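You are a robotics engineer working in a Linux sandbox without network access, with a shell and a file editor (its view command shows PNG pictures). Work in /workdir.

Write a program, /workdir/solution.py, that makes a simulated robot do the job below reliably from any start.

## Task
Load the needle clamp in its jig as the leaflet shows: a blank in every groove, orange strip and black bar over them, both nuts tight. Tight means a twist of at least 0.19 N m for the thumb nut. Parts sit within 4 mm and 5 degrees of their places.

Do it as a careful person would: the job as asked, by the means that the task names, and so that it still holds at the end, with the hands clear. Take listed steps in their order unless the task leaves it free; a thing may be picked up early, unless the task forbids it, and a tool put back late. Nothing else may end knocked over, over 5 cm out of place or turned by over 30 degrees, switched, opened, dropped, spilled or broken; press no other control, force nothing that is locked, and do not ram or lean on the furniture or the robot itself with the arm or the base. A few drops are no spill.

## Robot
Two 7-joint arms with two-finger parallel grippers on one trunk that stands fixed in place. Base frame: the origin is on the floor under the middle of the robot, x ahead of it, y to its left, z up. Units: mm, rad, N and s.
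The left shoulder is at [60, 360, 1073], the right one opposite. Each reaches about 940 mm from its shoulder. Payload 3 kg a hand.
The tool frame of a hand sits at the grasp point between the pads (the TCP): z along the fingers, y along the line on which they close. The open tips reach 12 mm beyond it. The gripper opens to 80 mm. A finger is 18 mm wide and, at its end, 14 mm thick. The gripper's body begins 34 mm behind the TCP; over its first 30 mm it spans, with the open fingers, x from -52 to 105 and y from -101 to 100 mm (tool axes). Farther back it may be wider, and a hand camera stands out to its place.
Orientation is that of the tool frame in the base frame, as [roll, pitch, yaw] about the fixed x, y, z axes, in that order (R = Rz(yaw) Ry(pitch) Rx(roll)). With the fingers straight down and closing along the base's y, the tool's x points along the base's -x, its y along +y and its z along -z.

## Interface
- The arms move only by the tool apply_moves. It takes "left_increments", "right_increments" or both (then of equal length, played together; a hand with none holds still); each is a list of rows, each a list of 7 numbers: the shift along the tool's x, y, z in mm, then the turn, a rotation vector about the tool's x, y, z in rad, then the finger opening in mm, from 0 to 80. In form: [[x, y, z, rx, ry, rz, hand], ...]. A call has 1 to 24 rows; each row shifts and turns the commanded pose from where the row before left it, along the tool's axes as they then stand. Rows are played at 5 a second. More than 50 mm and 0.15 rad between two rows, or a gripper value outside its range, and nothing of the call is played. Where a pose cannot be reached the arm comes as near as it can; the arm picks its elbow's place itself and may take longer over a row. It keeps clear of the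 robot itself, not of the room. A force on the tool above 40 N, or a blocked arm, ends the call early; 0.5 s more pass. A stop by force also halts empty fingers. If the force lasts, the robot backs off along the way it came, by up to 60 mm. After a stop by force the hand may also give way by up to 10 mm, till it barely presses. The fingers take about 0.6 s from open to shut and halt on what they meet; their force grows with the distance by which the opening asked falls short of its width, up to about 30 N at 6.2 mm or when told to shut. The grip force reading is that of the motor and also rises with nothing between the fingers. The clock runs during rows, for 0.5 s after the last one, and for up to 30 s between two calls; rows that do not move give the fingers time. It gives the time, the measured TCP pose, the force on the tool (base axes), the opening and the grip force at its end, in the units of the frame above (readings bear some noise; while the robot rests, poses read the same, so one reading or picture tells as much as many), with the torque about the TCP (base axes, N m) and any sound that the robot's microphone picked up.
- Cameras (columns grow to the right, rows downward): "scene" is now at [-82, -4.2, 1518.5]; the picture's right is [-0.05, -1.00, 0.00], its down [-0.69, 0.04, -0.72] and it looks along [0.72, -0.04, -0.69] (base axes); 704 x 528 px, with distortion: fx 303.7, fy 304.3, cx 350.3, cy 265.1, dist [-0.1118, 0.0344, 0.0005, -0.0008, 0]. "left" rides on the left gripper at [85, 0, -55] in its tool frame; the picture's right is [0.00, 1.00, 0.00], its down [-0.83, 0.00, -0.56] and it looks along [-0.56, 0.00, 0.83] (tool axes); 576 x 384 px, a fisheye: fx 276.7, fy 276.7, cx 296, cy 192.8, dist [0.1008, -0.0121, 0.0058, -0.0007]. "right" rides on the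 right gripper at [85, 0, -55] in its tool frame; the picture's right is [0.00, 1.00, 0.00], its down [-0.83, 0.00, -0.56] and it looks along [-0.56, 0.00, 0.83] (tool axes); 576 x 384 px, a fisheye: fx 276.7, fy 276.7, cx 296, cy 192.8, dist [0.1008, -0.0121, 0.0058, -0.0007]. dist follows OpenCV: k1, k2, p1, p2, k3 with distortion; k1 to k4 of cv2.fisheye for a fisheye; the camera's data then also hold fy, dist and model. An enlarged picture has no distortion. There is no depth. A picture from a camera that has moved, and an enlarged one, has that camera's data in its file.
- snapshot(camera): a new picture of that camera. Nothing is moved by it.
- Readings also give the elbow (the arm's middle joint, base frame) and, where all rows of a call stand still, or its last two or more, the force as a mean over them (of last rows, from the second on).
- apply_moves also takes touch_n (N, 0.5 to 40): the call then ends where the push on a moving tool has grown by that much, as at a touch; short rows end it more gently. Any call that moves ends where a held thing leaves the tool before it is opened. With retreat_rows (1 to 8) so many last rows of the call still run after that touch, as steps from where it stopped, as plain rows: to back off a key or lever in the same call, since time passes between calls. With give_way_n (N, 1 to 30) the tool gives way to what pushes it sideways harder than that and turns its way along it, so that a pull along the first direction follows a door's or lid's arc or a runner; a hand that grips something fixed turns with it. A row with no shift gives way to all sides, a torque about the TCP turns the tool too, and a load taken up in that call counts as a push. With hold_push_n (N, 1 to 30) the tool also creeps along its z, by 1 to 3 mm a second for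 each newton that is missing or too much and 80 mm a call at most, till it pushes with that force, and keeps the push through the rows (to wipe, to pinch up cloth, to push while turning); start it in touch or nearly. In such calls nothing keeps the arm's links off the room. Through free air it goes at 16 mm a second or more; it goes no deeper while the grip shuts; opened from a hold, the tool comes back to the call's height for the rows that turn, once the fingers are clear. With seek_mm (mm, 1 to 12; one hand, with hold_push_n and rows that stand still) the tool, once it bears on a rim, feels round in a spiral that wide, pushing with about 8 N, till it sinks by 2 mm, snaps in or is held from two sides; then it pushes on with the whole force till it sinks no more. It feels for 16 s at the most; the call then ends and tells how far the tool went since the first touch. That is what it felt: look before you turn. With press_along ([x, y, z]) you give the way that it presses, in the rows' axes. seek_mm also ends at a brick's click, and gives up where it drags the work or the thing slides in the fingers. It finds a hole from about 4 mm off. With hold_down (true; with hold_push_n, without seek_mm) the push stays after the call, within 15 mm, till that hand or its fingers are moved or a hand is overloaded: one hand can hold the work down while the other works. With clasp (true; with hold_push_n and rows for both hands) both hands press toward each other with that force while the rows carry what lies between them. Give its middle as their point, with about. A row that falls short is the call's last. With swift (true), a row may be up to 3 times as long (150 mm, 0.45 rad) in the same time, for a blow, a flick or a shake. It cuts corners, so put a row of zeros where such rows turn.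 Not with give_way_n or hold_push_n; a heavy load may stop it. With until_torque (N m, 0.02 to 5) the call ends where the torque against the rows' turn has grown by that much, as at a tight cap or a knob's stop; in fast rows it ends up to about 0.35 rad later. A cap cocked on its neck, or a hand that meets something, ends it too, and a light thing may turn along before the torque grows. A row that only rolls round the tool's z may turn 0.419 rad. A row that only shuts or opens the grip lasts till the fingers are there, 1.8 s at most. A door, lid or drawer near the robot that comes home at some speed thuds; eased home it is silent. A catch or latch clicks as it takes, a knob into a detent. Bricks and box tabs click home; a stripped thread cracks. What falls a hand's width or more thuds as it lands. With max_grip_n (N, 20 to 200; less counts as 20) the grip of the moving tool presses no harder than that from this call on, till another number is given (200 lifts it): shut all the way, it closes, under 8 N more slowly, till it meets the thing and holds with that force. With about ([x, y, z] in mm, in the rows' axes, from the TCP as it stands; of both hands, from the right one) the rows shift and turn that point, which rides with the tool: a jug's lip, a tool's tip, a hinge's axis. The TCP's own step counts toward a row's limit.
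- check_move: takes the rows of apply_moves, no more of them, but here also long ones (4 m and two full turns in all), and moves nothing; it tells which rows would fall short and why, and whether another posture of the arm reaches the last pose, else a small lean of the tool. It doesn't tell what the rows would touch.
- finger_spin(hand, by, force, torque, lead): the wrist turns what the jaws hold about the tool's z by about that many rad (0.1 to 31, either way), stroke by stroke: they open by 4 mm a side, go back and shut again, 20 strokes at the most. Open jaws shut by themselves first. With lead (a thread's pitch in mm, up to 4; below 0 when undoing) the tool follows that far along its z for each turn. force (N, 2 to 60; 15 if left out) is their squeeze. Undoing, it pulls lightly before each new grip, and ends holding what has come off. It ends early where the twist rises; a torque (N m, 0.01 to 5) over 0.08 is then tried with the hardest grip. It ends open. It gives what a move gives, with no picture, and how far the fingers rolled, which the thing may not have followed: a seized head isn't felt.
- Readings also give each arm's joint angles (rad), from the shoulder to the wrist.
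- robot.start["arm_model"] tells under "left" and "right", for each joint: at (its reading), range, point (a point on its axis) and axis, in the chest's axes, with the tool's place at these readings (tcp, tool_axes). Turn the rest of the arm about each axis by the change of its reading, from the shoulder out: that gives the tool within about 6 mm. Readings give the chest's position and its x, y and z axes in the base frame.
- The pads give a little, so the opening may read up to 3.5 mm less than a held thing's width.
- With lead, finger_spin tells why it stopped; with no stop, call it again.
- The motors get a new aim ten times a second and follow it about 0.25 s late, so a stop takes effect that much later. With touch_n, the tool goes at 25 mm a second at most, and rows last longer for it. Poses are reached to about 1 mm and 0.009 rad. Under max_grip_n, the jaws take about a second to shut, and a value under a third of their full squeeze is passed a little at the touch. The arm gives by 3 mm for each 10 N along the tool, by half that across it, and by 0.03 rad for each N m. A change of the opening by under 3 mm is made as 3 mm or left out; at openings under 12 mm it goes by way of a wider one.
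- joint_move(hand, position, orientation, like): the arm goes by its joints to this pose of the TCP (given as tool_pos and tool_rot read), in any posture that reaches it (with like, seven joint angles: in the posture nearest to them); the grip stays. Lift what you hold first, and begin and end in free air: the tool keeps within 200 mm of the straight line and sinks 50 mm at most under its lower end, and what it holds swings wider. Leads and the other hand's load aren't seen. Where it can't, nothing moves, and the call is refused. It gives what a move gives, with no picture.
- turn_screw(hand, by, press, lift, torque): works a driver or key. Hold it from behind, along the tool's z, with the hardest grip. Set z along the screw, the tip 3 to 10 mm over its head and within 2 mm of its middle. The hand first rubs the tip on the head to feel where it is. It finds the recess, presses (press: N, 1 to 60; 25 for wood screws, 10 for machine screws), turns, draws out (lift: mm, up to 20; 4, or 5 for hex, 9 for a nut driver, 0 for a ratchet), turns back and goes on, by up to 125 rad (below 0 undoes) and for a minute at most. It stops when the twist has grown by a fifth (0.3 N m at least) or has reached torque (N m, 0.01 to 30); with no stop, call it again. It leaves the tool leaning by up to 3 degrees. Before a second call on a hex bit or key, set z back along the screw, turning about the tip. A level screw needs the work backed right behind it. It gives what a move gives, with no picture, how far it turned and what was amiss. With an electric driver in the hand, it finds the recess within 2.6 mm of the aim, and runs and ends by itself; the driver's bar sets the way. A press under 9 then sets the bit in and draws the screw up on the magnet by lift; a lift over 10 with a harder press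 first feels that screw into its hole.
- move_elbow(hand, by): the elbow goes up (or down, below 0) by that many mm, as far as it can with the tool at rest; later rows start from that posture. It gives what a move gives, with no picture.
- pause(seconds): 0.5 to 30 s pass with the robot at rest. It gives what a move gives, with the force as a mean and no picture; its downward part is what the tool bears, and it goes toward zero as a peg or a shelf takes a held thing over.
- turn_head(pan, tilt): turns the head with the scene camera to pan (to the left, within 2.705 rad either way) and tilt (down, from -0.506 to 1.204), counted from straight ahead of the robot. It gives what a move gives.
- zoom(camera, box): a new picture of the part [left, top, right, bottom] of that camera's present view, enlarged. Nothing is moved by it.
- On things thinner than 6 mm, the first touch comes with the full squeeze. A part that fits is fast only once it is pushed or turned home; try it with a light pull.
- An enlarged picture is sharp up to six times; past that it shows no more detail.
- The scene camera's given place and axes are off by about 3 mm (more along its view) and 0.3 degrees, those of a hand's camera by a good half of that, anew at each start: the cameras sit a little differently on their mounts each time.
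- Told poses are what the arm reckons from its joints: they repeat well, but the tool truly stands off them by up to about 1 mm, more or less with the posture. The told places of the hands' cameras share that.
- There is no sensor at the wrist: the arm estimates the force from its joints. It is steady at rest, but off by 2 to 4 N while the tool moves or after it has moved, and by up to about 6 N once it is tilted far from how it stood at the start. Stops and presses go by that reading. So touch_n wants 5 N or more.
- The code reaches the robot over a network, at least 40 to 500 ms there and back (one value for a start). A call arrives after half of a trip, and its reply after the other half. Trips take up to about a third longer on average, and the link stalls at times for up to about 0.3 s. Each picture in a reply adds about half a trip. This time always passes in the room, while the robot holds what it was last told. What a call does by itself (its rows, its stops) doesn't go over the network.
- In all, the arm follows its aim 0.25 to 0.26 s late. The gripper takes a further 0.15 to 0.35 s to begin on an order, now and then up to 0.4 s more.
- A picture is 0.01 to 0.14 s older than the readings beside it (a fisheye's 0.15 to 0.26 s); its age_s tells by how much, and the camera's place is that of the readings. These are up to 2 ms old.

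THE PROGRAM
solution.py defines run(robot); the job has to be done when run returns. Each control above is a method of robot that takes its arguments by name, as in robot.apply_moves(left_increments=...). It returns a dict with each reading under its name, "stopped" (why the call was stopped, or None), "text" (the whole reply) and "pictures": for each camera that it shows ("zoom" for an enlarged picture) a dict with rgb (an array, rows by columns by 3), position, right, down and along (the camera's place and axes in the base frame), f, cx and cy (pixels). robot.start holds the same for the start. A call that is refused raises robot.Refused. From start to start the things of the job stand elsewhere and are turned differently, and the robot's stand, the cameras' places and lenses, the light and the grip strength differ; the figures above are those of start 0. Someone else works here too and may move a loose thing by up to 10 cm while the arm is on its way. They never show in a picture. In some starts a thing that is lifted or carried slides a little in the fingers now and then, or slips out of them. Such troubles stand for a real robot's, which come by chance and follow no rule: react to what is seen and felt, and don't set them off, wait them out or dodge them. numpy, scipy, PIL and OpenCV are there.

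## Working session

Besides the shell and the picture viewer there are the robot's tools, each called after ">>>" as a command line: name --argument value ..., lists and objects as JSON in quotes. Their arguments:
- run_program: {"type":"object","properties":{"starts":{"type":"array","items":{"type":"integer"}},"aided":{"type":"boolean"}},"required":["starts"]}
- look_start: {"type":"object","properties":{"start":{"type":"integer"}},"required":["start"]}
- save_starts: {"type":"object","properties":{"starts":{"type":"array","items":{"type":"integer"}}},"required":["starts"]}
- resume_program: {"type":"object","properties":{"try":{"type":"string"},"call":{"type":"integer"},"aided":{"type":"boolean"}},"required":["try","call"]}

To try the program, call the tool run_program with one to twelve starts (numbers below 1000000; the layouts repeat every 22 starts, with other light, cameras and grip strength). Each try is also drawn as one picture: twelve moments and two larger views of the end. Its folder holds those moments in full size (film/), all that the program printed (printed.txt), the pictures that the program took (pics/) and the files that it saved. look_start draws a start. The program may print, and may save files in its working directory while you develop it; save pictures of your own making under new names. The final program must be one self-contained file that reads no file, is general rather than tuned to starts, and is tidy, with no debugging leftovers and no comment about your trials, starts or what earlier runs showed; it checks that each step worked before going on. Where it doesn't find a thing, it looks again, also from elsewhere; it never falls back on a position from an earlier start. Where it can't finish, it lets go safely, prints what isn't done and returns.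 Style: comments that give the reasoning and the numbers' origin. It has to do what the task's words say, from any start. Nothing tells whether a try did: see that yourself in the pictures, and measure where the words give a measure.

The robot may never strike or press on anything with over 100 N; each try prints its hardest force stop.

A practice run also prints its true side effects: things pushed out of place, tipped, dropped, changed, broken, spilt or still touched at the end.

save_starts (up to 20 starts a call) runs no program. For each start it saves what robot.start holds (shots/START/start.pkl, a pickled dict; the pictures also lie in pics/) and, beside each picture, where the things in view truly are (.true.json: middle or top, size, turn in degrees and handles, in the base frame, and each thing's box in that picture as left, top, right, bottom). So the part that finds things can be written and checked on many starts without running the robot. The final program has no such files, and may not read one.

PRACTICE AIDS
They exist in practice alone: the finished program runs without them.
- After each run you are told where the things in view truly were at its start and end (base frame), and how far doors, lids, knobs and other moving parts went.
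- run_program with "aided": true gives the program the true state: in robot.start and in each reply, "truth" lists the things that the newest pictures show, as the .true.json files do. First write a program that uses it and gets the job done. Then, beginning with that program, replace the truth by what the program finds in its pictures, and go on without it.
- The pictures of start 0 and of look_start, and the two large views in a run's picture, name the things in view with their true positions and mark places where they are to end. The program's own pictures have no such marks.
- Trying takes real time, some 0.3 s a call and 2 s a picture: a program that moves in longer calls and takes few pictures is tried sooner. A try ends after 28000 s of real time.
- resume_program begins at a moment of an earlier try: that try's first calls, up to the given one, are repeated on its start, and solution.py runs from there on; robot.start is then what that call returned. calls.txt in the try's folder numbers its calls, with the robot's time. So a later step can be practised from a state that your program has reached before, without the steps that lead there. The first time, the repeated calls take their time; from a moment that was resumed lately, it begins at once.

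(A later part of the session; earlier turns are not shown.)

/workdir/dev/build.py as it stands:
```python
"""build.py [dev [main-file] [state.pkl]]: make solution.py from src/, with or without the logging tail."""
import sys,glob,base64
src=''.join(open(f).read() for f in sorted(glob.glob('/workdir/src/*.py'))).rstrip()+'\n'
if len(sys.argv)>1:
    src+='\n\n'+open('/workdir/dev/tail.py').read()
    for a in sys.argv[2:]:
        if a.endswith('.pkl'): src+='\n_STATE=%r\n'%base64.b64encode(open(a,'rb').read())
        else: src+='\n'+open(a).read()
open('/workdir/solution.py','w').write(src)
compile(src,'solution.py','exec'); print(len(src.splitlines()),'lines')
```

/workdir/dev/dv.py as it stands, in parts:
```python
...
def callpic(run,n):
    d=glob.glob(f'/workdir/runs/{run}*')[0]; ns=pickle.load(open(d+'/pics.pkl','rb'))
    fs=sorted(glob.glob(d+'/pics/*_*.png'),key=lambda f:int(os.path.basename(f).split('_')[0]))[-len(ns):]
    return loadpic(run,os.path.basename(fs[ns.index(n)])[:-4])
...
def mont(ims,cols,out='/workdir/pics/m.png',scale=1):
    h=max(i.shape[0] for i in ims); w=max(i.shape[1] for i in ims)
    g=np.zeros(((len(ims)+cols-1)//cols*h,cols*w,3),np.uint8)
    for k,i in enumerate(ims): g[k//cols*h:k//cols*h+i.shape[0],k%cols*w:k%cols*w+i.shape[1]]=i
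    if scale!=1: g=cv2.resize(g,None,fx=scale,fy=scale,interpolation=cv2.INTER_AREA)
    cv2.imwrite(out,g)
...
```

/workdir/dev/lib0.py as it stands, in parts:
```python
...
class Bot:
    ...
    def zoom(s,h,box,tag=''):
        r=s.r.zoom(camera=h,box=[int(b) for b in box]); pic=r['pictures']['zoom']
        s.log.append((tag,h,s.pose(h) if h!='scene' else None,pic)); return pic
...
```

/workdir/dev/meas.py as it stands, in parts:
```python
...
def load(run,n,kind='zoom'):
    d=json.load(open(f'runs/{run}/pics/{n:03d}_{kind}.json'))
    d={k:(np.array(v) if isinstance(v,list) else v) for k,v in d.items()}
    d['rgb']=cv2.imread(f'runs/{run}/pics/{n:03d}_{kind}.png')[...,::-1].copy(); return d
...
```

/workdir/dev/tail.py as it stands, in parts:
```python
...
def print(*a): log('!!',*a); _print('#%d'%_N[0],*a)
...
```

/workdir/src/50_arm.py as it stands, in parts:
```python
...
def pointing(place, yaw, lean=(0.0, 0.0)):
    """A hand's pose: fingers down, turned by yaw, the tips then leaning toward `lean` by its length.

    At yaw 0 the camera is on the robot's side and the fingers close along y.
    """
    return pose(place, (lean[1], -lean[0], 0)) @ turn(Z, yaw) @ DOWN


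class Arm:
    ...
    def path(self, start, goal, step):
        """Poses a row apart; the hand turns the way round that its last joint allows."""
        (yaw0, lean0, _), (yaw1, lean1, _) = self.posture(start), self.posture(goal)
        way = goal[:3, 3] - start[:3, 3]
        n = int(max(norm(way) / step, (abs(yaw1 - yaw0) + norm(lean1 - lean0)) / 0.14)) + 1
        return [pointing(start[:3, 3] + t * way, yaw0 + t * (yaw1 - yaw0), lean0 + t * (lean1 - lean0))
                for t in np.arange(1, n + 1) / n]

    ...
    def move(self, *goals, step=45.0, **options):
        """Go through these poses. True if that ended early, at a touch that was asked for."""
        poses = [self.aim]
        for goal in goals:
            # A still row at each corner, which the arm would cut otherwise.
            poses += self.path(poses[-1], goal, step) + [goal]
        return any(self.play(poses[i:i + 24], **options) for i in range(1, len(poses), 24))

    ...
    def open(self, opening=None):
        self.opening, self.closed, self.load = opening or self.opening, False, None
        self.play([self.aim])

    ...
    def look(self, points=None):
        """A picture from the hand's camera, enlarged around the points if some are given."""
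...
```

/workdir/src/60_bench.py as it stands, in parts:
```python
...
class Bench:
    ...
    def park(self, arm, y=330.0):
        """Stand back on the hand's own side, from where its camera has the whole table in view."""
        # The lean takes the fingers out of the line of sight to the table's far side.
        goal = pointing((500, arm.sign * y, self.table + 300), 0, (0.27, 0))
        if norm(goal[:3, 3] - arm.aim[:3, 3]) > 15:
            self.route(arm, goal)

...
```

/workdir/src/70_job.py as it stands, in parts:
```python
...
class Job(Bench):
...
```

>>> run_program --starts '[26]'

```text
start 26: the program ran to its end; ended at 516 s after 413 calls; force stops 0; side effects: none; picture: runs/021_start26/film.png
truly, at the start (base frame, mm): grooved clamp jaw middle [632.0, -376.0, 761.0], turned -102.0 degrees; needle blank middle [753.0, 361.0, 762.0], turned -98.0 degrees; needle blank middle [751.0, 343.0, 762.0], turned -98.0 degrees; needle blank middle [750.0, 325.0, 762.0], turned -98.0 degrees; needle blank middle [745.0, 307.0, 762.0], turned -98.0 degrees; needle blank middle [743.0, 289.0, 762.0], turned -98.0 degrees; needle blank middle [742.0, 271.0, 762.0], turned -98.0 degrees; needle blank middle [737.0, 254.0, 762.0], turned -98.0 degrees; needle blank middle [736.0, 236.0, 762.0], turned -98.0 degrees; needle blank middle [734.0, 218.0, 762.0], turned -98.0 degrees; needle blank middle [730.0, 200.0, 762.0], turned -98.0 degrees; pressure strip middle [737.0, -356.0, 763.0], turned -86.0 degrees; clamp bar middle [797.0, -352.0, 765.0], turned -86.0 degrees; thumb nut middle [929.0, -276.0, 746.0], turned -104.0 degrees; thumb nut middle [879.0, -311.0, 746.0], turned -79.0 degrees; blank pallet middle [742.0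, 280.0, 752.0], turned -98.0 degrees
truly, at the end (base frame, mm): grooved clamp jaw middle [632.0, -376.0, 761.0], turned -102.0 degrees; needle blank middle [753.0, 361.0, 762.0], turned -98.0 degrees; needle blank middle [751.0, 343.0, 762.0], turned -98.0 degrees; needle blank middle [750.0, 325.0, 762.0], turned -98.0 degrees; needle blank middle [745.0, 307.0, 762.0], turned -98.0 degrees; needle blank middle [743.0, 289.0, 762.0], turned -98.0 degrees; needle blank middle [742.0, 271.0, 762.0], turned -98.0 degrees; needle blank middle [737.0, 254.0, 762.0], turned -98.0 degrees; needle blank middle [736.0, 236.0, 762.0], turned -98.0 degrees; needle blank middle [734.0, 218.0, 762.0], turned -98.0 degrees; needle blank middle [730.0, 200.0, 762.0], turned -98.0 degrees; pressure strip middle [737.0, -356.0, 763.0], turned -86.0 degrees; clamp bar middle [797.0, -352.0, 765.0], turned -86.0 degrees; thumb nut middle [929.0, -276.0, 746.0], turned -104.0 degrees; thumb nut middle [879.0, -311.0, 746.0], turned -79.0 degrees; blank pallet middle [742.0, 280.0, 752.0], turned -98.0 degrees
#82 right mean [0.11 0.17 0.08 0.09 0.1  0.13 0.13 0.07 0.11 0.08 0.05 0.11 0.1  0.19] sd 0.006 first 0.014
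#139 right mean [0.04 0.08 0.15 0.18 0.13 0.15 0.04 0.04 0.08 0.13 0.01 0.07 0.13 0.1 ] sd 0.007 first 0.015
#196 right mean [ 0.13  0.08  0.07  0.08  0.11 -0.01  0.07  0.04 -0.01  0.11  0.12  0.04  0.02  0.09] sd 0.008 first 0.018
#203 [0.08, 0.08, 0.07, 0.1, 0.09, 0.08]
#262 left mean [ 0.01 -0.03  0.19  0.18 -0.01  0.14  0.06  0.31  0.15  0.13  0.11  0.09  0.12  0.16] sd 0.003 first 0.017
#319 left mean [0.15 0.2  0.19 0.21 0.27 0.35 0.18 0.   0.09 0.14 0.21 0.15 0.13 0.07] sd 0.004 first 0.011
#376 left mean [0.06 0.2  0.11 0.11 0.11 0.13 0.24 0.21 0.21 0.18 0.22 0.12 0.17 0.11] sd 0.004 first 0.021
#383 [0.1, 0.11, 0.11, 0.11, 0.12, 0.12]
#390 [0.028, -0.407, 0.047, 2.663, -0.007, 0.618, 0.079] [10.8, 358.0, 1396.1]
#397 [0.098, -0.407, -0.028, 2.662, -0.045, 0.623, 0.103] [10.9, 367.0, 1396.2]
#404 [0.145, -0.408, -0.077, 2.66, -0.082, 0.623, 0.134] [11.0, 374.1, 1396.0]
#411 [0.258, -0.415, -0.194, 2.66, -0.166, 0.627, 0.197] [13.1, 389.1, 1395.0]
#412 reach
#412 [0.258, -0.415, -0.192, 2.66, -0.166, 0.627, 0.197] [12.0, 389.0, 1395.1] [498.8, 329.9, 1041.5] 514.9 None ['t: 514.9', 'left hand out of reach, approached as far as the arm can: row 1']
#413 reach
#413 [0.258, -0.415, -0.192, 2.66, -0.166, 0.627, 0.197] [12.0, 389.0, 1395.1] [498.8, 329.9, 1041.5] 515.8 None
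```

```bash
cd /workdir; ls runs/020_start22 runs/020_start22/film | head -60; ls runs | head -30; ls runs/001*/pics | head -30
```

```text
runs/020_start22:
calls.txt
film
film.png
fits.pkl
log.txt
pics
pics.pkl
printed.txt
solution.py
state_024_install_jaw.pkl
state_039_cover_blanks.pkl
state_039_load_blank.pkl
state_054_load_blank.pkl
state_067_load_blank.pkl
state_080_load_blank.pkl
state_093_load_blank.pkl
state_106_load_blank.pkl
state_119_load_blank.pkl
state_132_load_blank.pkl
state_145_load_blank.pkl
state_158_load_blank.pkl
state_176_install_strip.pkl
state_181_cover_blanks.pkl
state_192_install_strip.pkl
state_197_cover_blanks.pkl
state_208_install_strip.pkl
state_226_install_bar.pkl
state_241_fetch_nut_nut0.pkl
state_254_fetch_nut_nut1.pkl
state_265_fetch_nut_nut0.pkl
state_265_screw_on_nut0.pkl
state_339_fetch_nut_nut1.pkl
state_339_screw_on_nut1.pkl

runs/020_start22/film:
00_0s.png
01_41s.png
02_66s.png
03_104s.png
04_151s.png
05_214s.png
06_269s.png
07_381s.png
08_536s.png
09_820s.png
10_943s.png
11_1090s.png
002_start0
003_start6
004_start6
005_start6
006_start6
007_start0
008_start0
009_start0
010_start0
011_start0
012_start0
013_start0
014_start0
015_start0
016_start1
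016_start2
016_start3
016_start4
016_start5
016_start6
017_start10
017_start11
017_start22
017_start23
017_start24
017_start25
017_start26
017_start7
017_start8
017_start9ls: cannot access 'runs/001*/pics': No such file or directory
```

View /workdir/runs/020_start22/film.png

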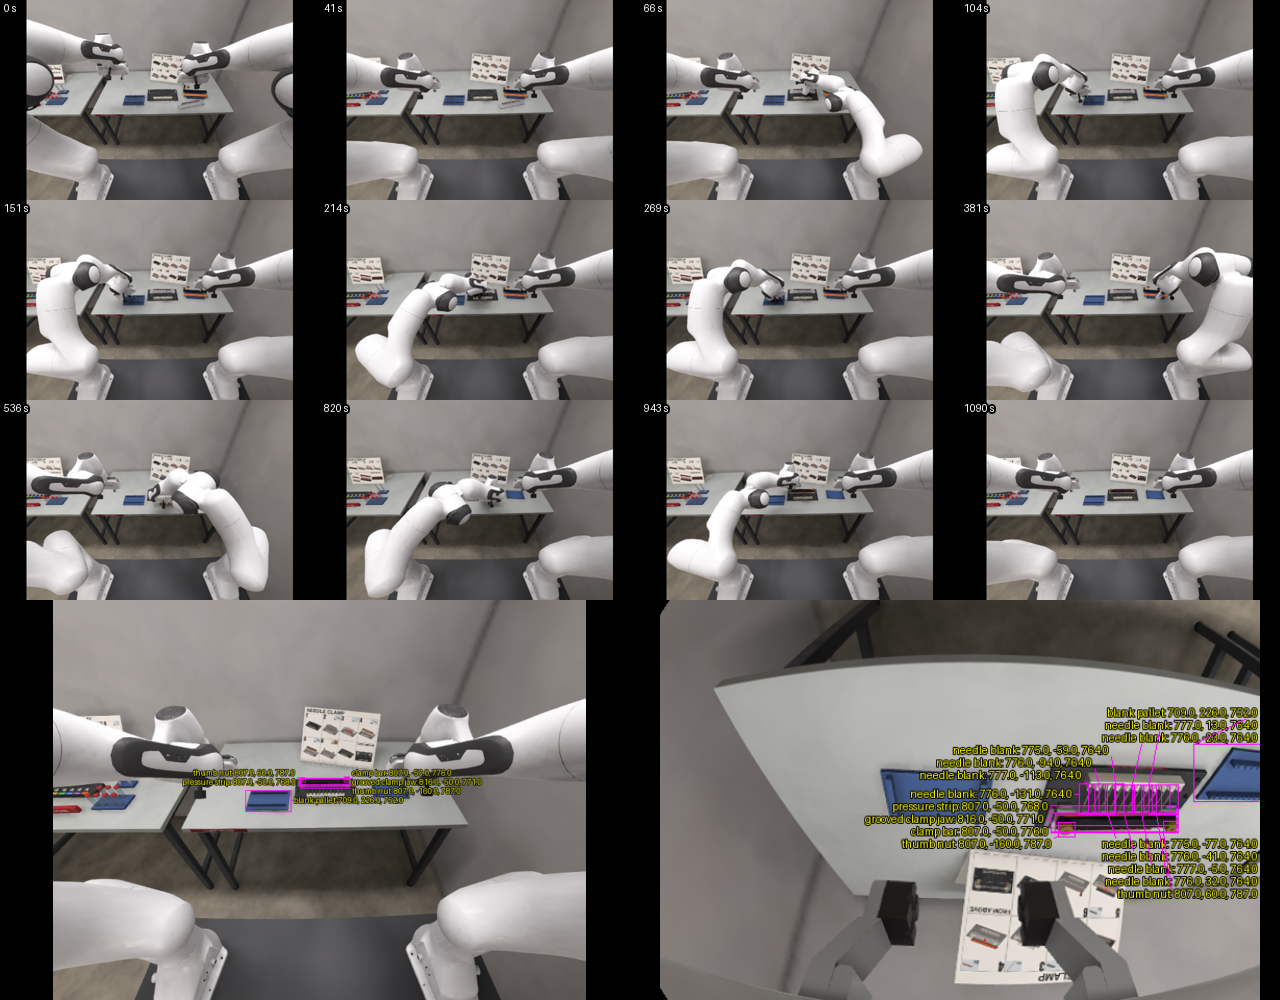

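```bash
cd /workdir; ls runs/002_start0/pics/*.png runs/003_start6/pics/*.png | head -40; cat runs/002_start0/calls.txt | cut -c1-150 | head -20
```

```text
runs/002_start0/pics/000_left.png
runs/002_start0/pics/000_right.png
runs/002_start0/pics/000_scene.png
runs/002_start0/pics/001_zoom.png
runs/002_start0/pics/002_zoom.png
runs/002_start0/pics/003_zoom.png
runs/002_start0/pics/004_zoom.png
runs/003_start6/pics/000_left.png
runs/003_start6/pics/000_right.png
runs/003_start6/pics/000_scene.png
runs/003_start6/pics/001_zoom.png
runs/003_start6/pics/002_zoom.png
runs/003_start6/pics/003_zoom.png
runs/003_start6/pics/004_zoom.png
runs/003_start6/pics/006_right.png
runs/003_start6/pics/007_zoom.png
runs/003_start6/pics/010_zoom.png
runs/003_start6/pics/012_zoom.png
runs/003_start6/pics/016_zoom.png
1 0.1 s zoom
2 0.2 s zoom
3 0.4 s zoom
4 0.5 s zoom
```

```bash
cd /workdir; python - <<'E'
import sys; sys.path.insert(0,'dev')
from dv import *
fs=['runs/002_start0/pics/001_zoom.png','runs/003_start6/pics/007_zoom.png','runs/003_start6/pics/010_zoom.png','runs/003_start6/pics/012_zoom.png','runs/003_start6/pics/016_zoom.png','runs/003_start6/pics/006_right.png']
ims=[cv2.imread(f) for f in fs]; print([i.shape for i in ims]); mont(ims,3,scale=0.6)
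E
```

```text
[(525, 704, 3), (576, 576, 3), (576, 576, 3), (576, 576, 3), (576, 576, 3), (384, 576, 3)]
```

View /workdir/pics/m.png

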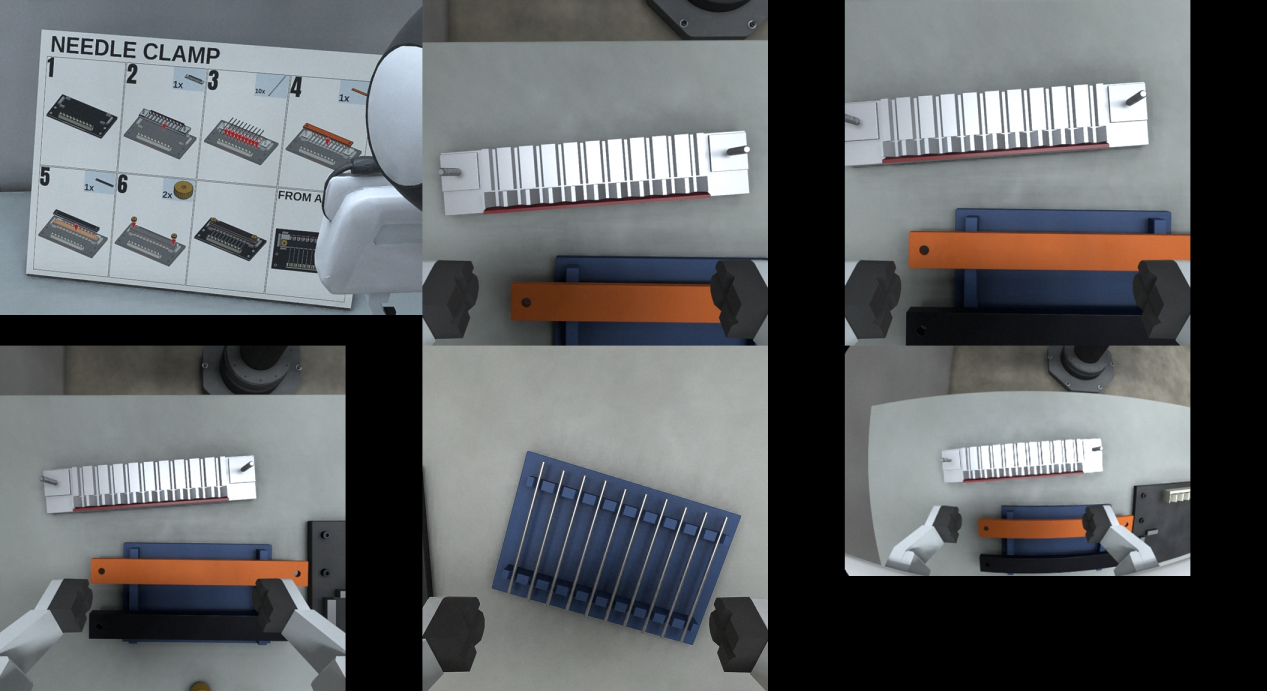

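```bash
cd /workdir; cat > dev/m_exp.py <<'E'
def _main(robot):
    job=Job(robot); arm=job.right; job.table=740
    job.park(job.left)
    arm.move(pointing((780,-220,930),0,(0.5,0)))
    arm.look()
    arm.move(pointing((880,-220,880),0,(0.6,0)))
    arm.look()
    for x in (100,200,300,400):
        for y in (0,90):
            robot.zoom(camera='right',box=[x-20,y,x+120,y+140])
E
python dev/build.py dev dev/m_exp.py
```

```text
1700 lines
```

>>> run_program --starts '[0]'

```text
start 0: the program ran to its end; ended at 7 s after 13 calls; force stops 0; side effects: none; picture: runs/022_start0/film.png
truly, at the start (base frame, mm): grooved clamp jaw middle [639.0, -316.0, 761.0], turned -78.0 degrees; needle blank middle [709.0, 307.0, 762.0], turned -90.0 degrees; needle blank middle [710.0, 289.0, 762.0], turned -90.0 degrees; needle blank middle [711.0, 271.0, 762.0], turned -90.0 degrees; needle blank middle [708.0, 253.0, 762.0], turned -90.0 degrees; needle blank middle [709.0, 235.0, 762.0], turned -90.0 degrees; needle blank middle [710.0, 217.0, 762.0], turned -90.0 degrees; needle blank middle [708.0, 199.0, 762.0], turned -90.0 degrees; needle blank middle [709.0, 181.0, 762.0], turned -90.0 degrees; needle blank middle [710.0, 163.0, 762.0], turned -90.0 degrees; needle blank middle [708.0, 145.0, 762.0], turned -90.0 degrees; pressure strip middle [748.0, -381.0, 763.0], turned -95.0 degrees; clamp bar middle [807.0, -386.0, 765.0], turned -95.0 degrees; thumb nut middle [877.0, -288.0, 746.0], turned -110.0 degrees; thumb nut middle [899.0, -339.0, 746.0], turned -83.0 degrees; blank pallet middle [709.0, 226.0, 752.0], turned -90.0 degrees
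truly, at the end (base frame, mm): grooved clamp jaw middle [639.0, -316.0, 761.0], turned -78.0 degrees; needle blank middle [709.0, 307.0, 762.0], turned -90.0 degrees; needle blank middle [710.0, 289.0, 762.0], turned -90.0 degrees; needle blank middle [711.0, 271.0, 762.0], turned -90.0 degrees; needle blank middle [708.0, 253.0, 762.0], turned -90.0 degrees; needle blank middle [709.0, 235.0, 762.0], turned -90.0 degrees; needle blank middle [710.0, 217.0, 762.0], turned -90.0 degrees; needle blank middle [708.0, 199.0, 762.0], turned -90.0 degrees; needle blank middle [709.0, 181.0, 762.0], turned -90.0 degrees; needle blank middle [710.0, 163.0, 762.0], turned -90.0 degrees; needle blank middle [708.0, 145.0, 762.0], turned -90.0 degrees; pressure strip middle [748.0, -381.0, 763.0], turned -95.0 degrees; clamp bar middle [807.0, -386.0, 765.0], turned -95.0 degrees; thumb nut middle [877.0, -288.0, 746.0], turned -110.0 degrees; thumb nut middle [899.0, -339.0, 746.0], turned -83.0 degrees; leaflet middle [1087.0, -142.0, 873.0], turned -103.0 degrees
```

```bash
cd /workdir; ls runs/022_start0/pics/*.png; python - <<'E'
import sys; sys.path.insert(0,'dev')
from dv import *
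mont([callpic('022_start0',n)['rgb'][...,::-1] for n in pickle.load(open('runs/022_start0/pics.pkl','rb')) if callpic('022_start0',n)['rgb'].shape[0]==384][-4:],2)
E
```

```text
runs/022_start0/pics/000_left.png
runs/022_start0/pics/000_right.png
runs/022_start0/pics/000_scene.png
runs/022_start0/pics/003_right.png
runs/022_start0/pics/006_right.png
runs/022_start0/pics/007_zoom.png
runs/022_start0/pics/008_zoom.png
runs/022_start0/pics/009_zoom.png
runs/022_start0/pics/010_zoom.png
runs/022_start0/pics/011_zoom.png
runs/022_start0/pics/012_zoom.png
runs/022_start0/pics/013_zoom.png
runs/022_start0/pics/014_zoom.png
```

View /workdir/pics/m.png

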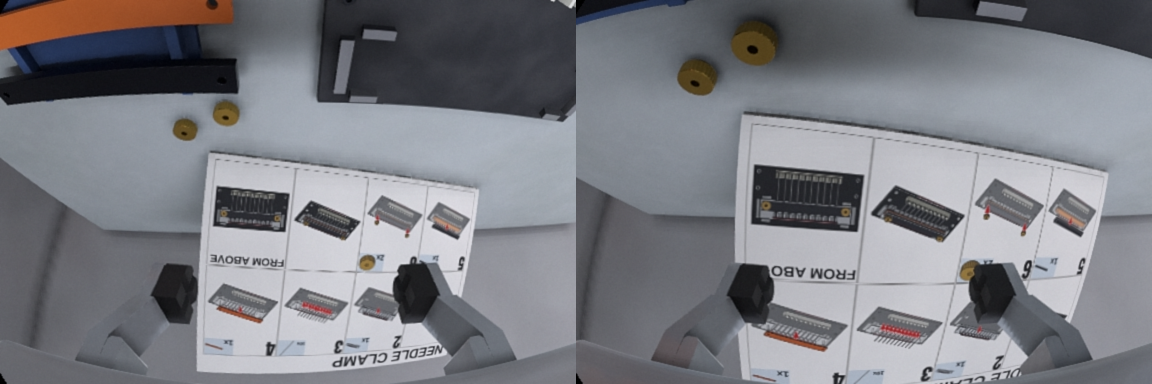

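```bash
cd /workdir; cat > dev/m_exp.py <<'E'
def _main(robot):
    job=Job(robot); arm=job.right; job.table=740
    job.park(job.left)
    arm.move(pointing((780,-220,930),0,(0.5,0)))
    arm.move(pointing((880,-220,880),0,(0.6,0)))
    robot.zoom(camera='right',box=[170,135,295,260])
    robot.zoom(camera='right',box=[185,150,281,246])
E
python dev/build.py dev dev/m_exp.py
```

```text
1697 lines
```

>>> run_program --starts '[0]'

```text
start 0: the program ran to its end; ended at 6 s after 5 calls; force stops 0; side effects: none; picture: runs/023_start0/film.png
truly, at the start (base frame, mm): grooved clamp jaw middle [639.0, -316.0, 761.0], turned -78.0 degrees; needle blank middle [709.0, 307.0, 762.0], turned -90.0 degrees; needle blank middle [710.0, 289.0, 762.0], turned -90.0 degrees; needle blank middle [711.0, 271.0, 762.0], turned -90.0 degrees; needle blank middle [708.0, 253.0, 762.0], turned -90.0 degrees; needle blank middle [709.0, 235.0, 762.0], turned -90.0 degrees; needle blank middle [710.0, 217.0, 762.0], turned -90.0 degrees; needle blank middle [708.0, 199.0, 762.0], turned -90.0 degrees; needle blank middle [709.0, 181.0, 762.0], turned -90.0 degrees; needle blank middle [710.0, 163.0, 762.0], turned -90.0 degrees; needle blank middle [708.0, 145.0, 762.0], turned -90.0 degrees; pressure strip middle [748.0, -381.0, 763.0], turned -95.0 degrees; clamp bar middle [807.0, -386.0, 765.0], turned -95.0 degrees; thumb nut middle [877.0, -288.0, 746.0], turned -110.0 degrees; thumb nut middle [899.0, -339.0, 746.0], turned -83.0 degrees; blank pallet middle [709.0, 226.0, 752.0], turned -90.0 degrees
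truly, at the end (base frame, mm): grooved clamp jaw middle [639.0, -316.0, 761.0], turned -78.0 degrees; needle blank middle [709.0, 307.0, 762.0], turned -90.0 degrees; needle blank middle [710.0, 289.0, 762.0], turned -90.0 degrees; needle blank middle [711.0, 271.0, 762.0], turned -90.0 degrees; needle blank middle [708.0, 253.0, 762.0], turned -90.0 degrees; needle blank middle [709.0, 235.0, 762.0], turned -90.0 degrees; needle blank middle [710.0, 217.0, 762.0], turned -90.0 degrees; needle blank middle [708.0, 199.0, 762.0], turned -90.0 degrees; needle blank middle [709.0, 181.0, 762.0], turned -90.0 degrees; needle blank middle [710.0, 163.0, 762.0], turned -90.0 degrees; needle blank middle [708.0, 145.0, 762.0], turned -90.0 degrees; pressure strip middle [748.0, -381.0, 763.0], turned -95.0 degrees; clamp bar middle [807.0, -386.0, 765.0], turned -95.0 degrees; thumb nut middle [877.0, -288.0, 746.0], turned -110.0 degrees; thumb nut middle [899.0, -339.0, 746.0], turned -83.0 degrees; leaflet middle [1087.0, -142.0, 873.0], turned -103.0 degrees
```

```bash
cd /workdir; python - <<'E'
import cv2,glob
f=sorted(glob.glob('runs/023_start0/pics/*zoom.png')); print(f)
im=cv2.imread(f[-1]); im=cv2.rotate(im,cv2.ROTATE_180)[60:520]
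im=(255*(im/255.)**0.6).astype('u1')
cv2.imwrite('pics/m.png',cv2.resize(im,None,fx=2,fy=2,interpolation=cv2.INTER_CUBIC))
E
```

```text
['runs/023_start0/pics/005_zoom.png', 'runs/023_start0/pics/006_zoom.png']
```

View /workdir/pics/m.png

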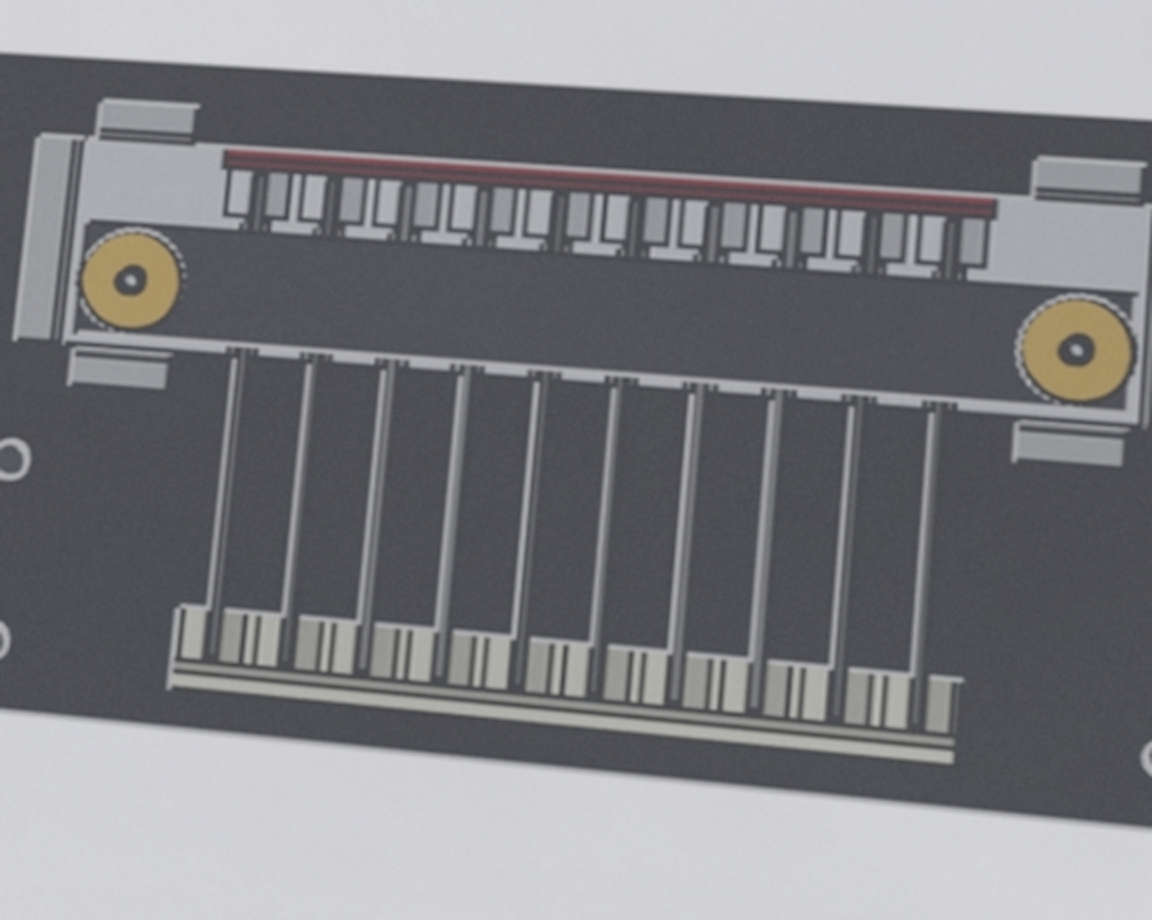

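```bash
cd /workdir; python - <<'E'
import cv2,glob,numpy as np
im=cv2.imread('runs/023_start0/pics/006_zoom.png'); im=cv2.rotate(im,cv2.ROTATE_180)[60:520].astype('f4')
im=np.clip((im-20)*1.8,0,255).astype('u1')
a=im[75:145,240:380]; b=im[305:375,225:365]
cv2.imwrite('pics/m.png',cv2.resize(np.vstack([a,b]),None,fx=6,fy=6,interpolation=cv2.INTER_CUBIC))
E
```

```text
(no output)
```

View /workdir/pics/m.png

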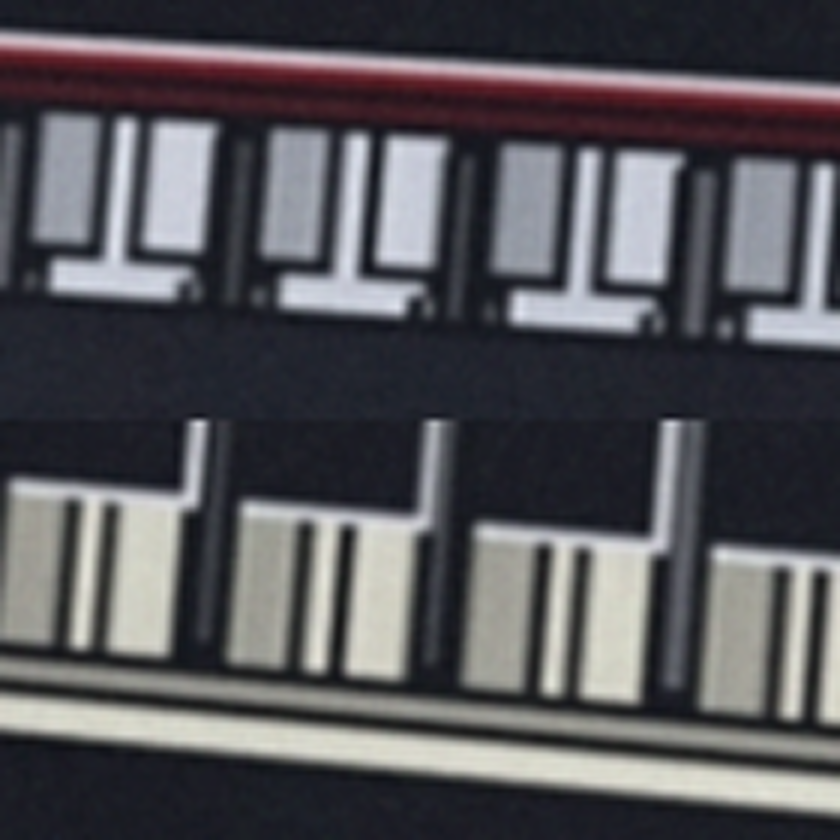

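```bash
cd /workdir; for d in runs/020*; do echo -n "$d gleam: "; grep gleams_in $d/log.txt | awk '{print $3}' | sort -n | awk '{a[NR]=$1} END{print a[1],a[2],a[3],a[int(NR/2)],a[NR],NR}'; for k in BLANK PALLET shape JAW STRIP BAR NUT; do echo -n "   $k "; grep "fit $k" $d/log.txt | grep -o "q[01]\.[0-9]*" | tr -d q | sort -n | awk '{a[NR]=$1} END{printf "%s %s %s n%d", a[1],a[int(NR/4)+1],a[int(NR/2)+1],NR}'; done; echo; done
```

```text
runs/020_start2 gleam: 0.77 0.94 0.98 1.39 3.50 30
   BLANK 0.77 0.89 0.93 n20   PALLET 0.07 0.14 0.26 n193   shape 0.76 0.83 0.85 n38   JAW 0.87 0.89 0.90 n5   STRIP 0.17 0.23 0.50 n22   BAR 0.85 0.95 0.97 n4   NUT 0.88 0.92 0.94 n17
runs/020_start22 gleam: 1.03 1.08 1.09 1.47 3.40 70
   BLANK 0.80 0.91 0.96 n20   PALLET 0.56 0.68 0.72 n11   shape 0.81 0.85 0.86 n44   JAW 0.80 0.83 0.86 n5   STRIP 0.16 0.32 0.42 n23   BAR 0.83 0.94 0.94 n5   NUT 0.74 0.88 0.94 n18
runs/020_start25 gleam: 1.01 1.09 1.10 1.62 3.25 100
   BLANK 0.60 0.82 0.86 n20   PALLET 0.38 0.68 0.69 n13   shape 0.81 0.85 0.87 n31   JAW 0.85 0.90 0.93 n5   STRIP 0.12 0.26 0.41 n35   BAR 0.17 0.18 0.31 n15   NUT 0.75 0.75 0.75 n4
runs/020_start3 gleam: 1.01 1.03 1.04 1.57 3.97 100
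   BLANK 0.68 0.82 0.87 n20   PALLET 0.62 0.64 0.68 n11   shape 0.76 0.80 0.82 n31   JAW 0.11 0.15 0.85 n8   STRIP 0.86 0.87 0.91 n7   BAR 0.22 0.30 0.35 n15   NUT 0.72 0.72 0.72 n4
runs/020_start8 gleam: 0.82 0.83 0.84 1.29 3.16 110
   BLANK 0.76 0.89 0.91 n20   PALLET 0.63 0.68 0.71 n11   shape 0.78 0.84 0.85 n32   JAW 0.18 0.18 0.82 n9   STRIP 0.14 0.27 0.35 n65   BAR 0.77 0.77 0.77 n1   NUT 0.77 0.77 0.92 n2
runs/020_start9 gleam: 0.91 0.98 0.98 1.48 3.36 30
   BLANK 0.75 0.90 0.92 n20   PALLET 0.10 0.11 0.26 n76   shape 0.80 0.84 0.86 n24   JAW 0.76 0.77 0.89 n5   STRIP 0.12 0.27 0.39 n82   BAR 0.78 0.78 0.78 n1   NUT 0.89 0.89 0.94 n2
```

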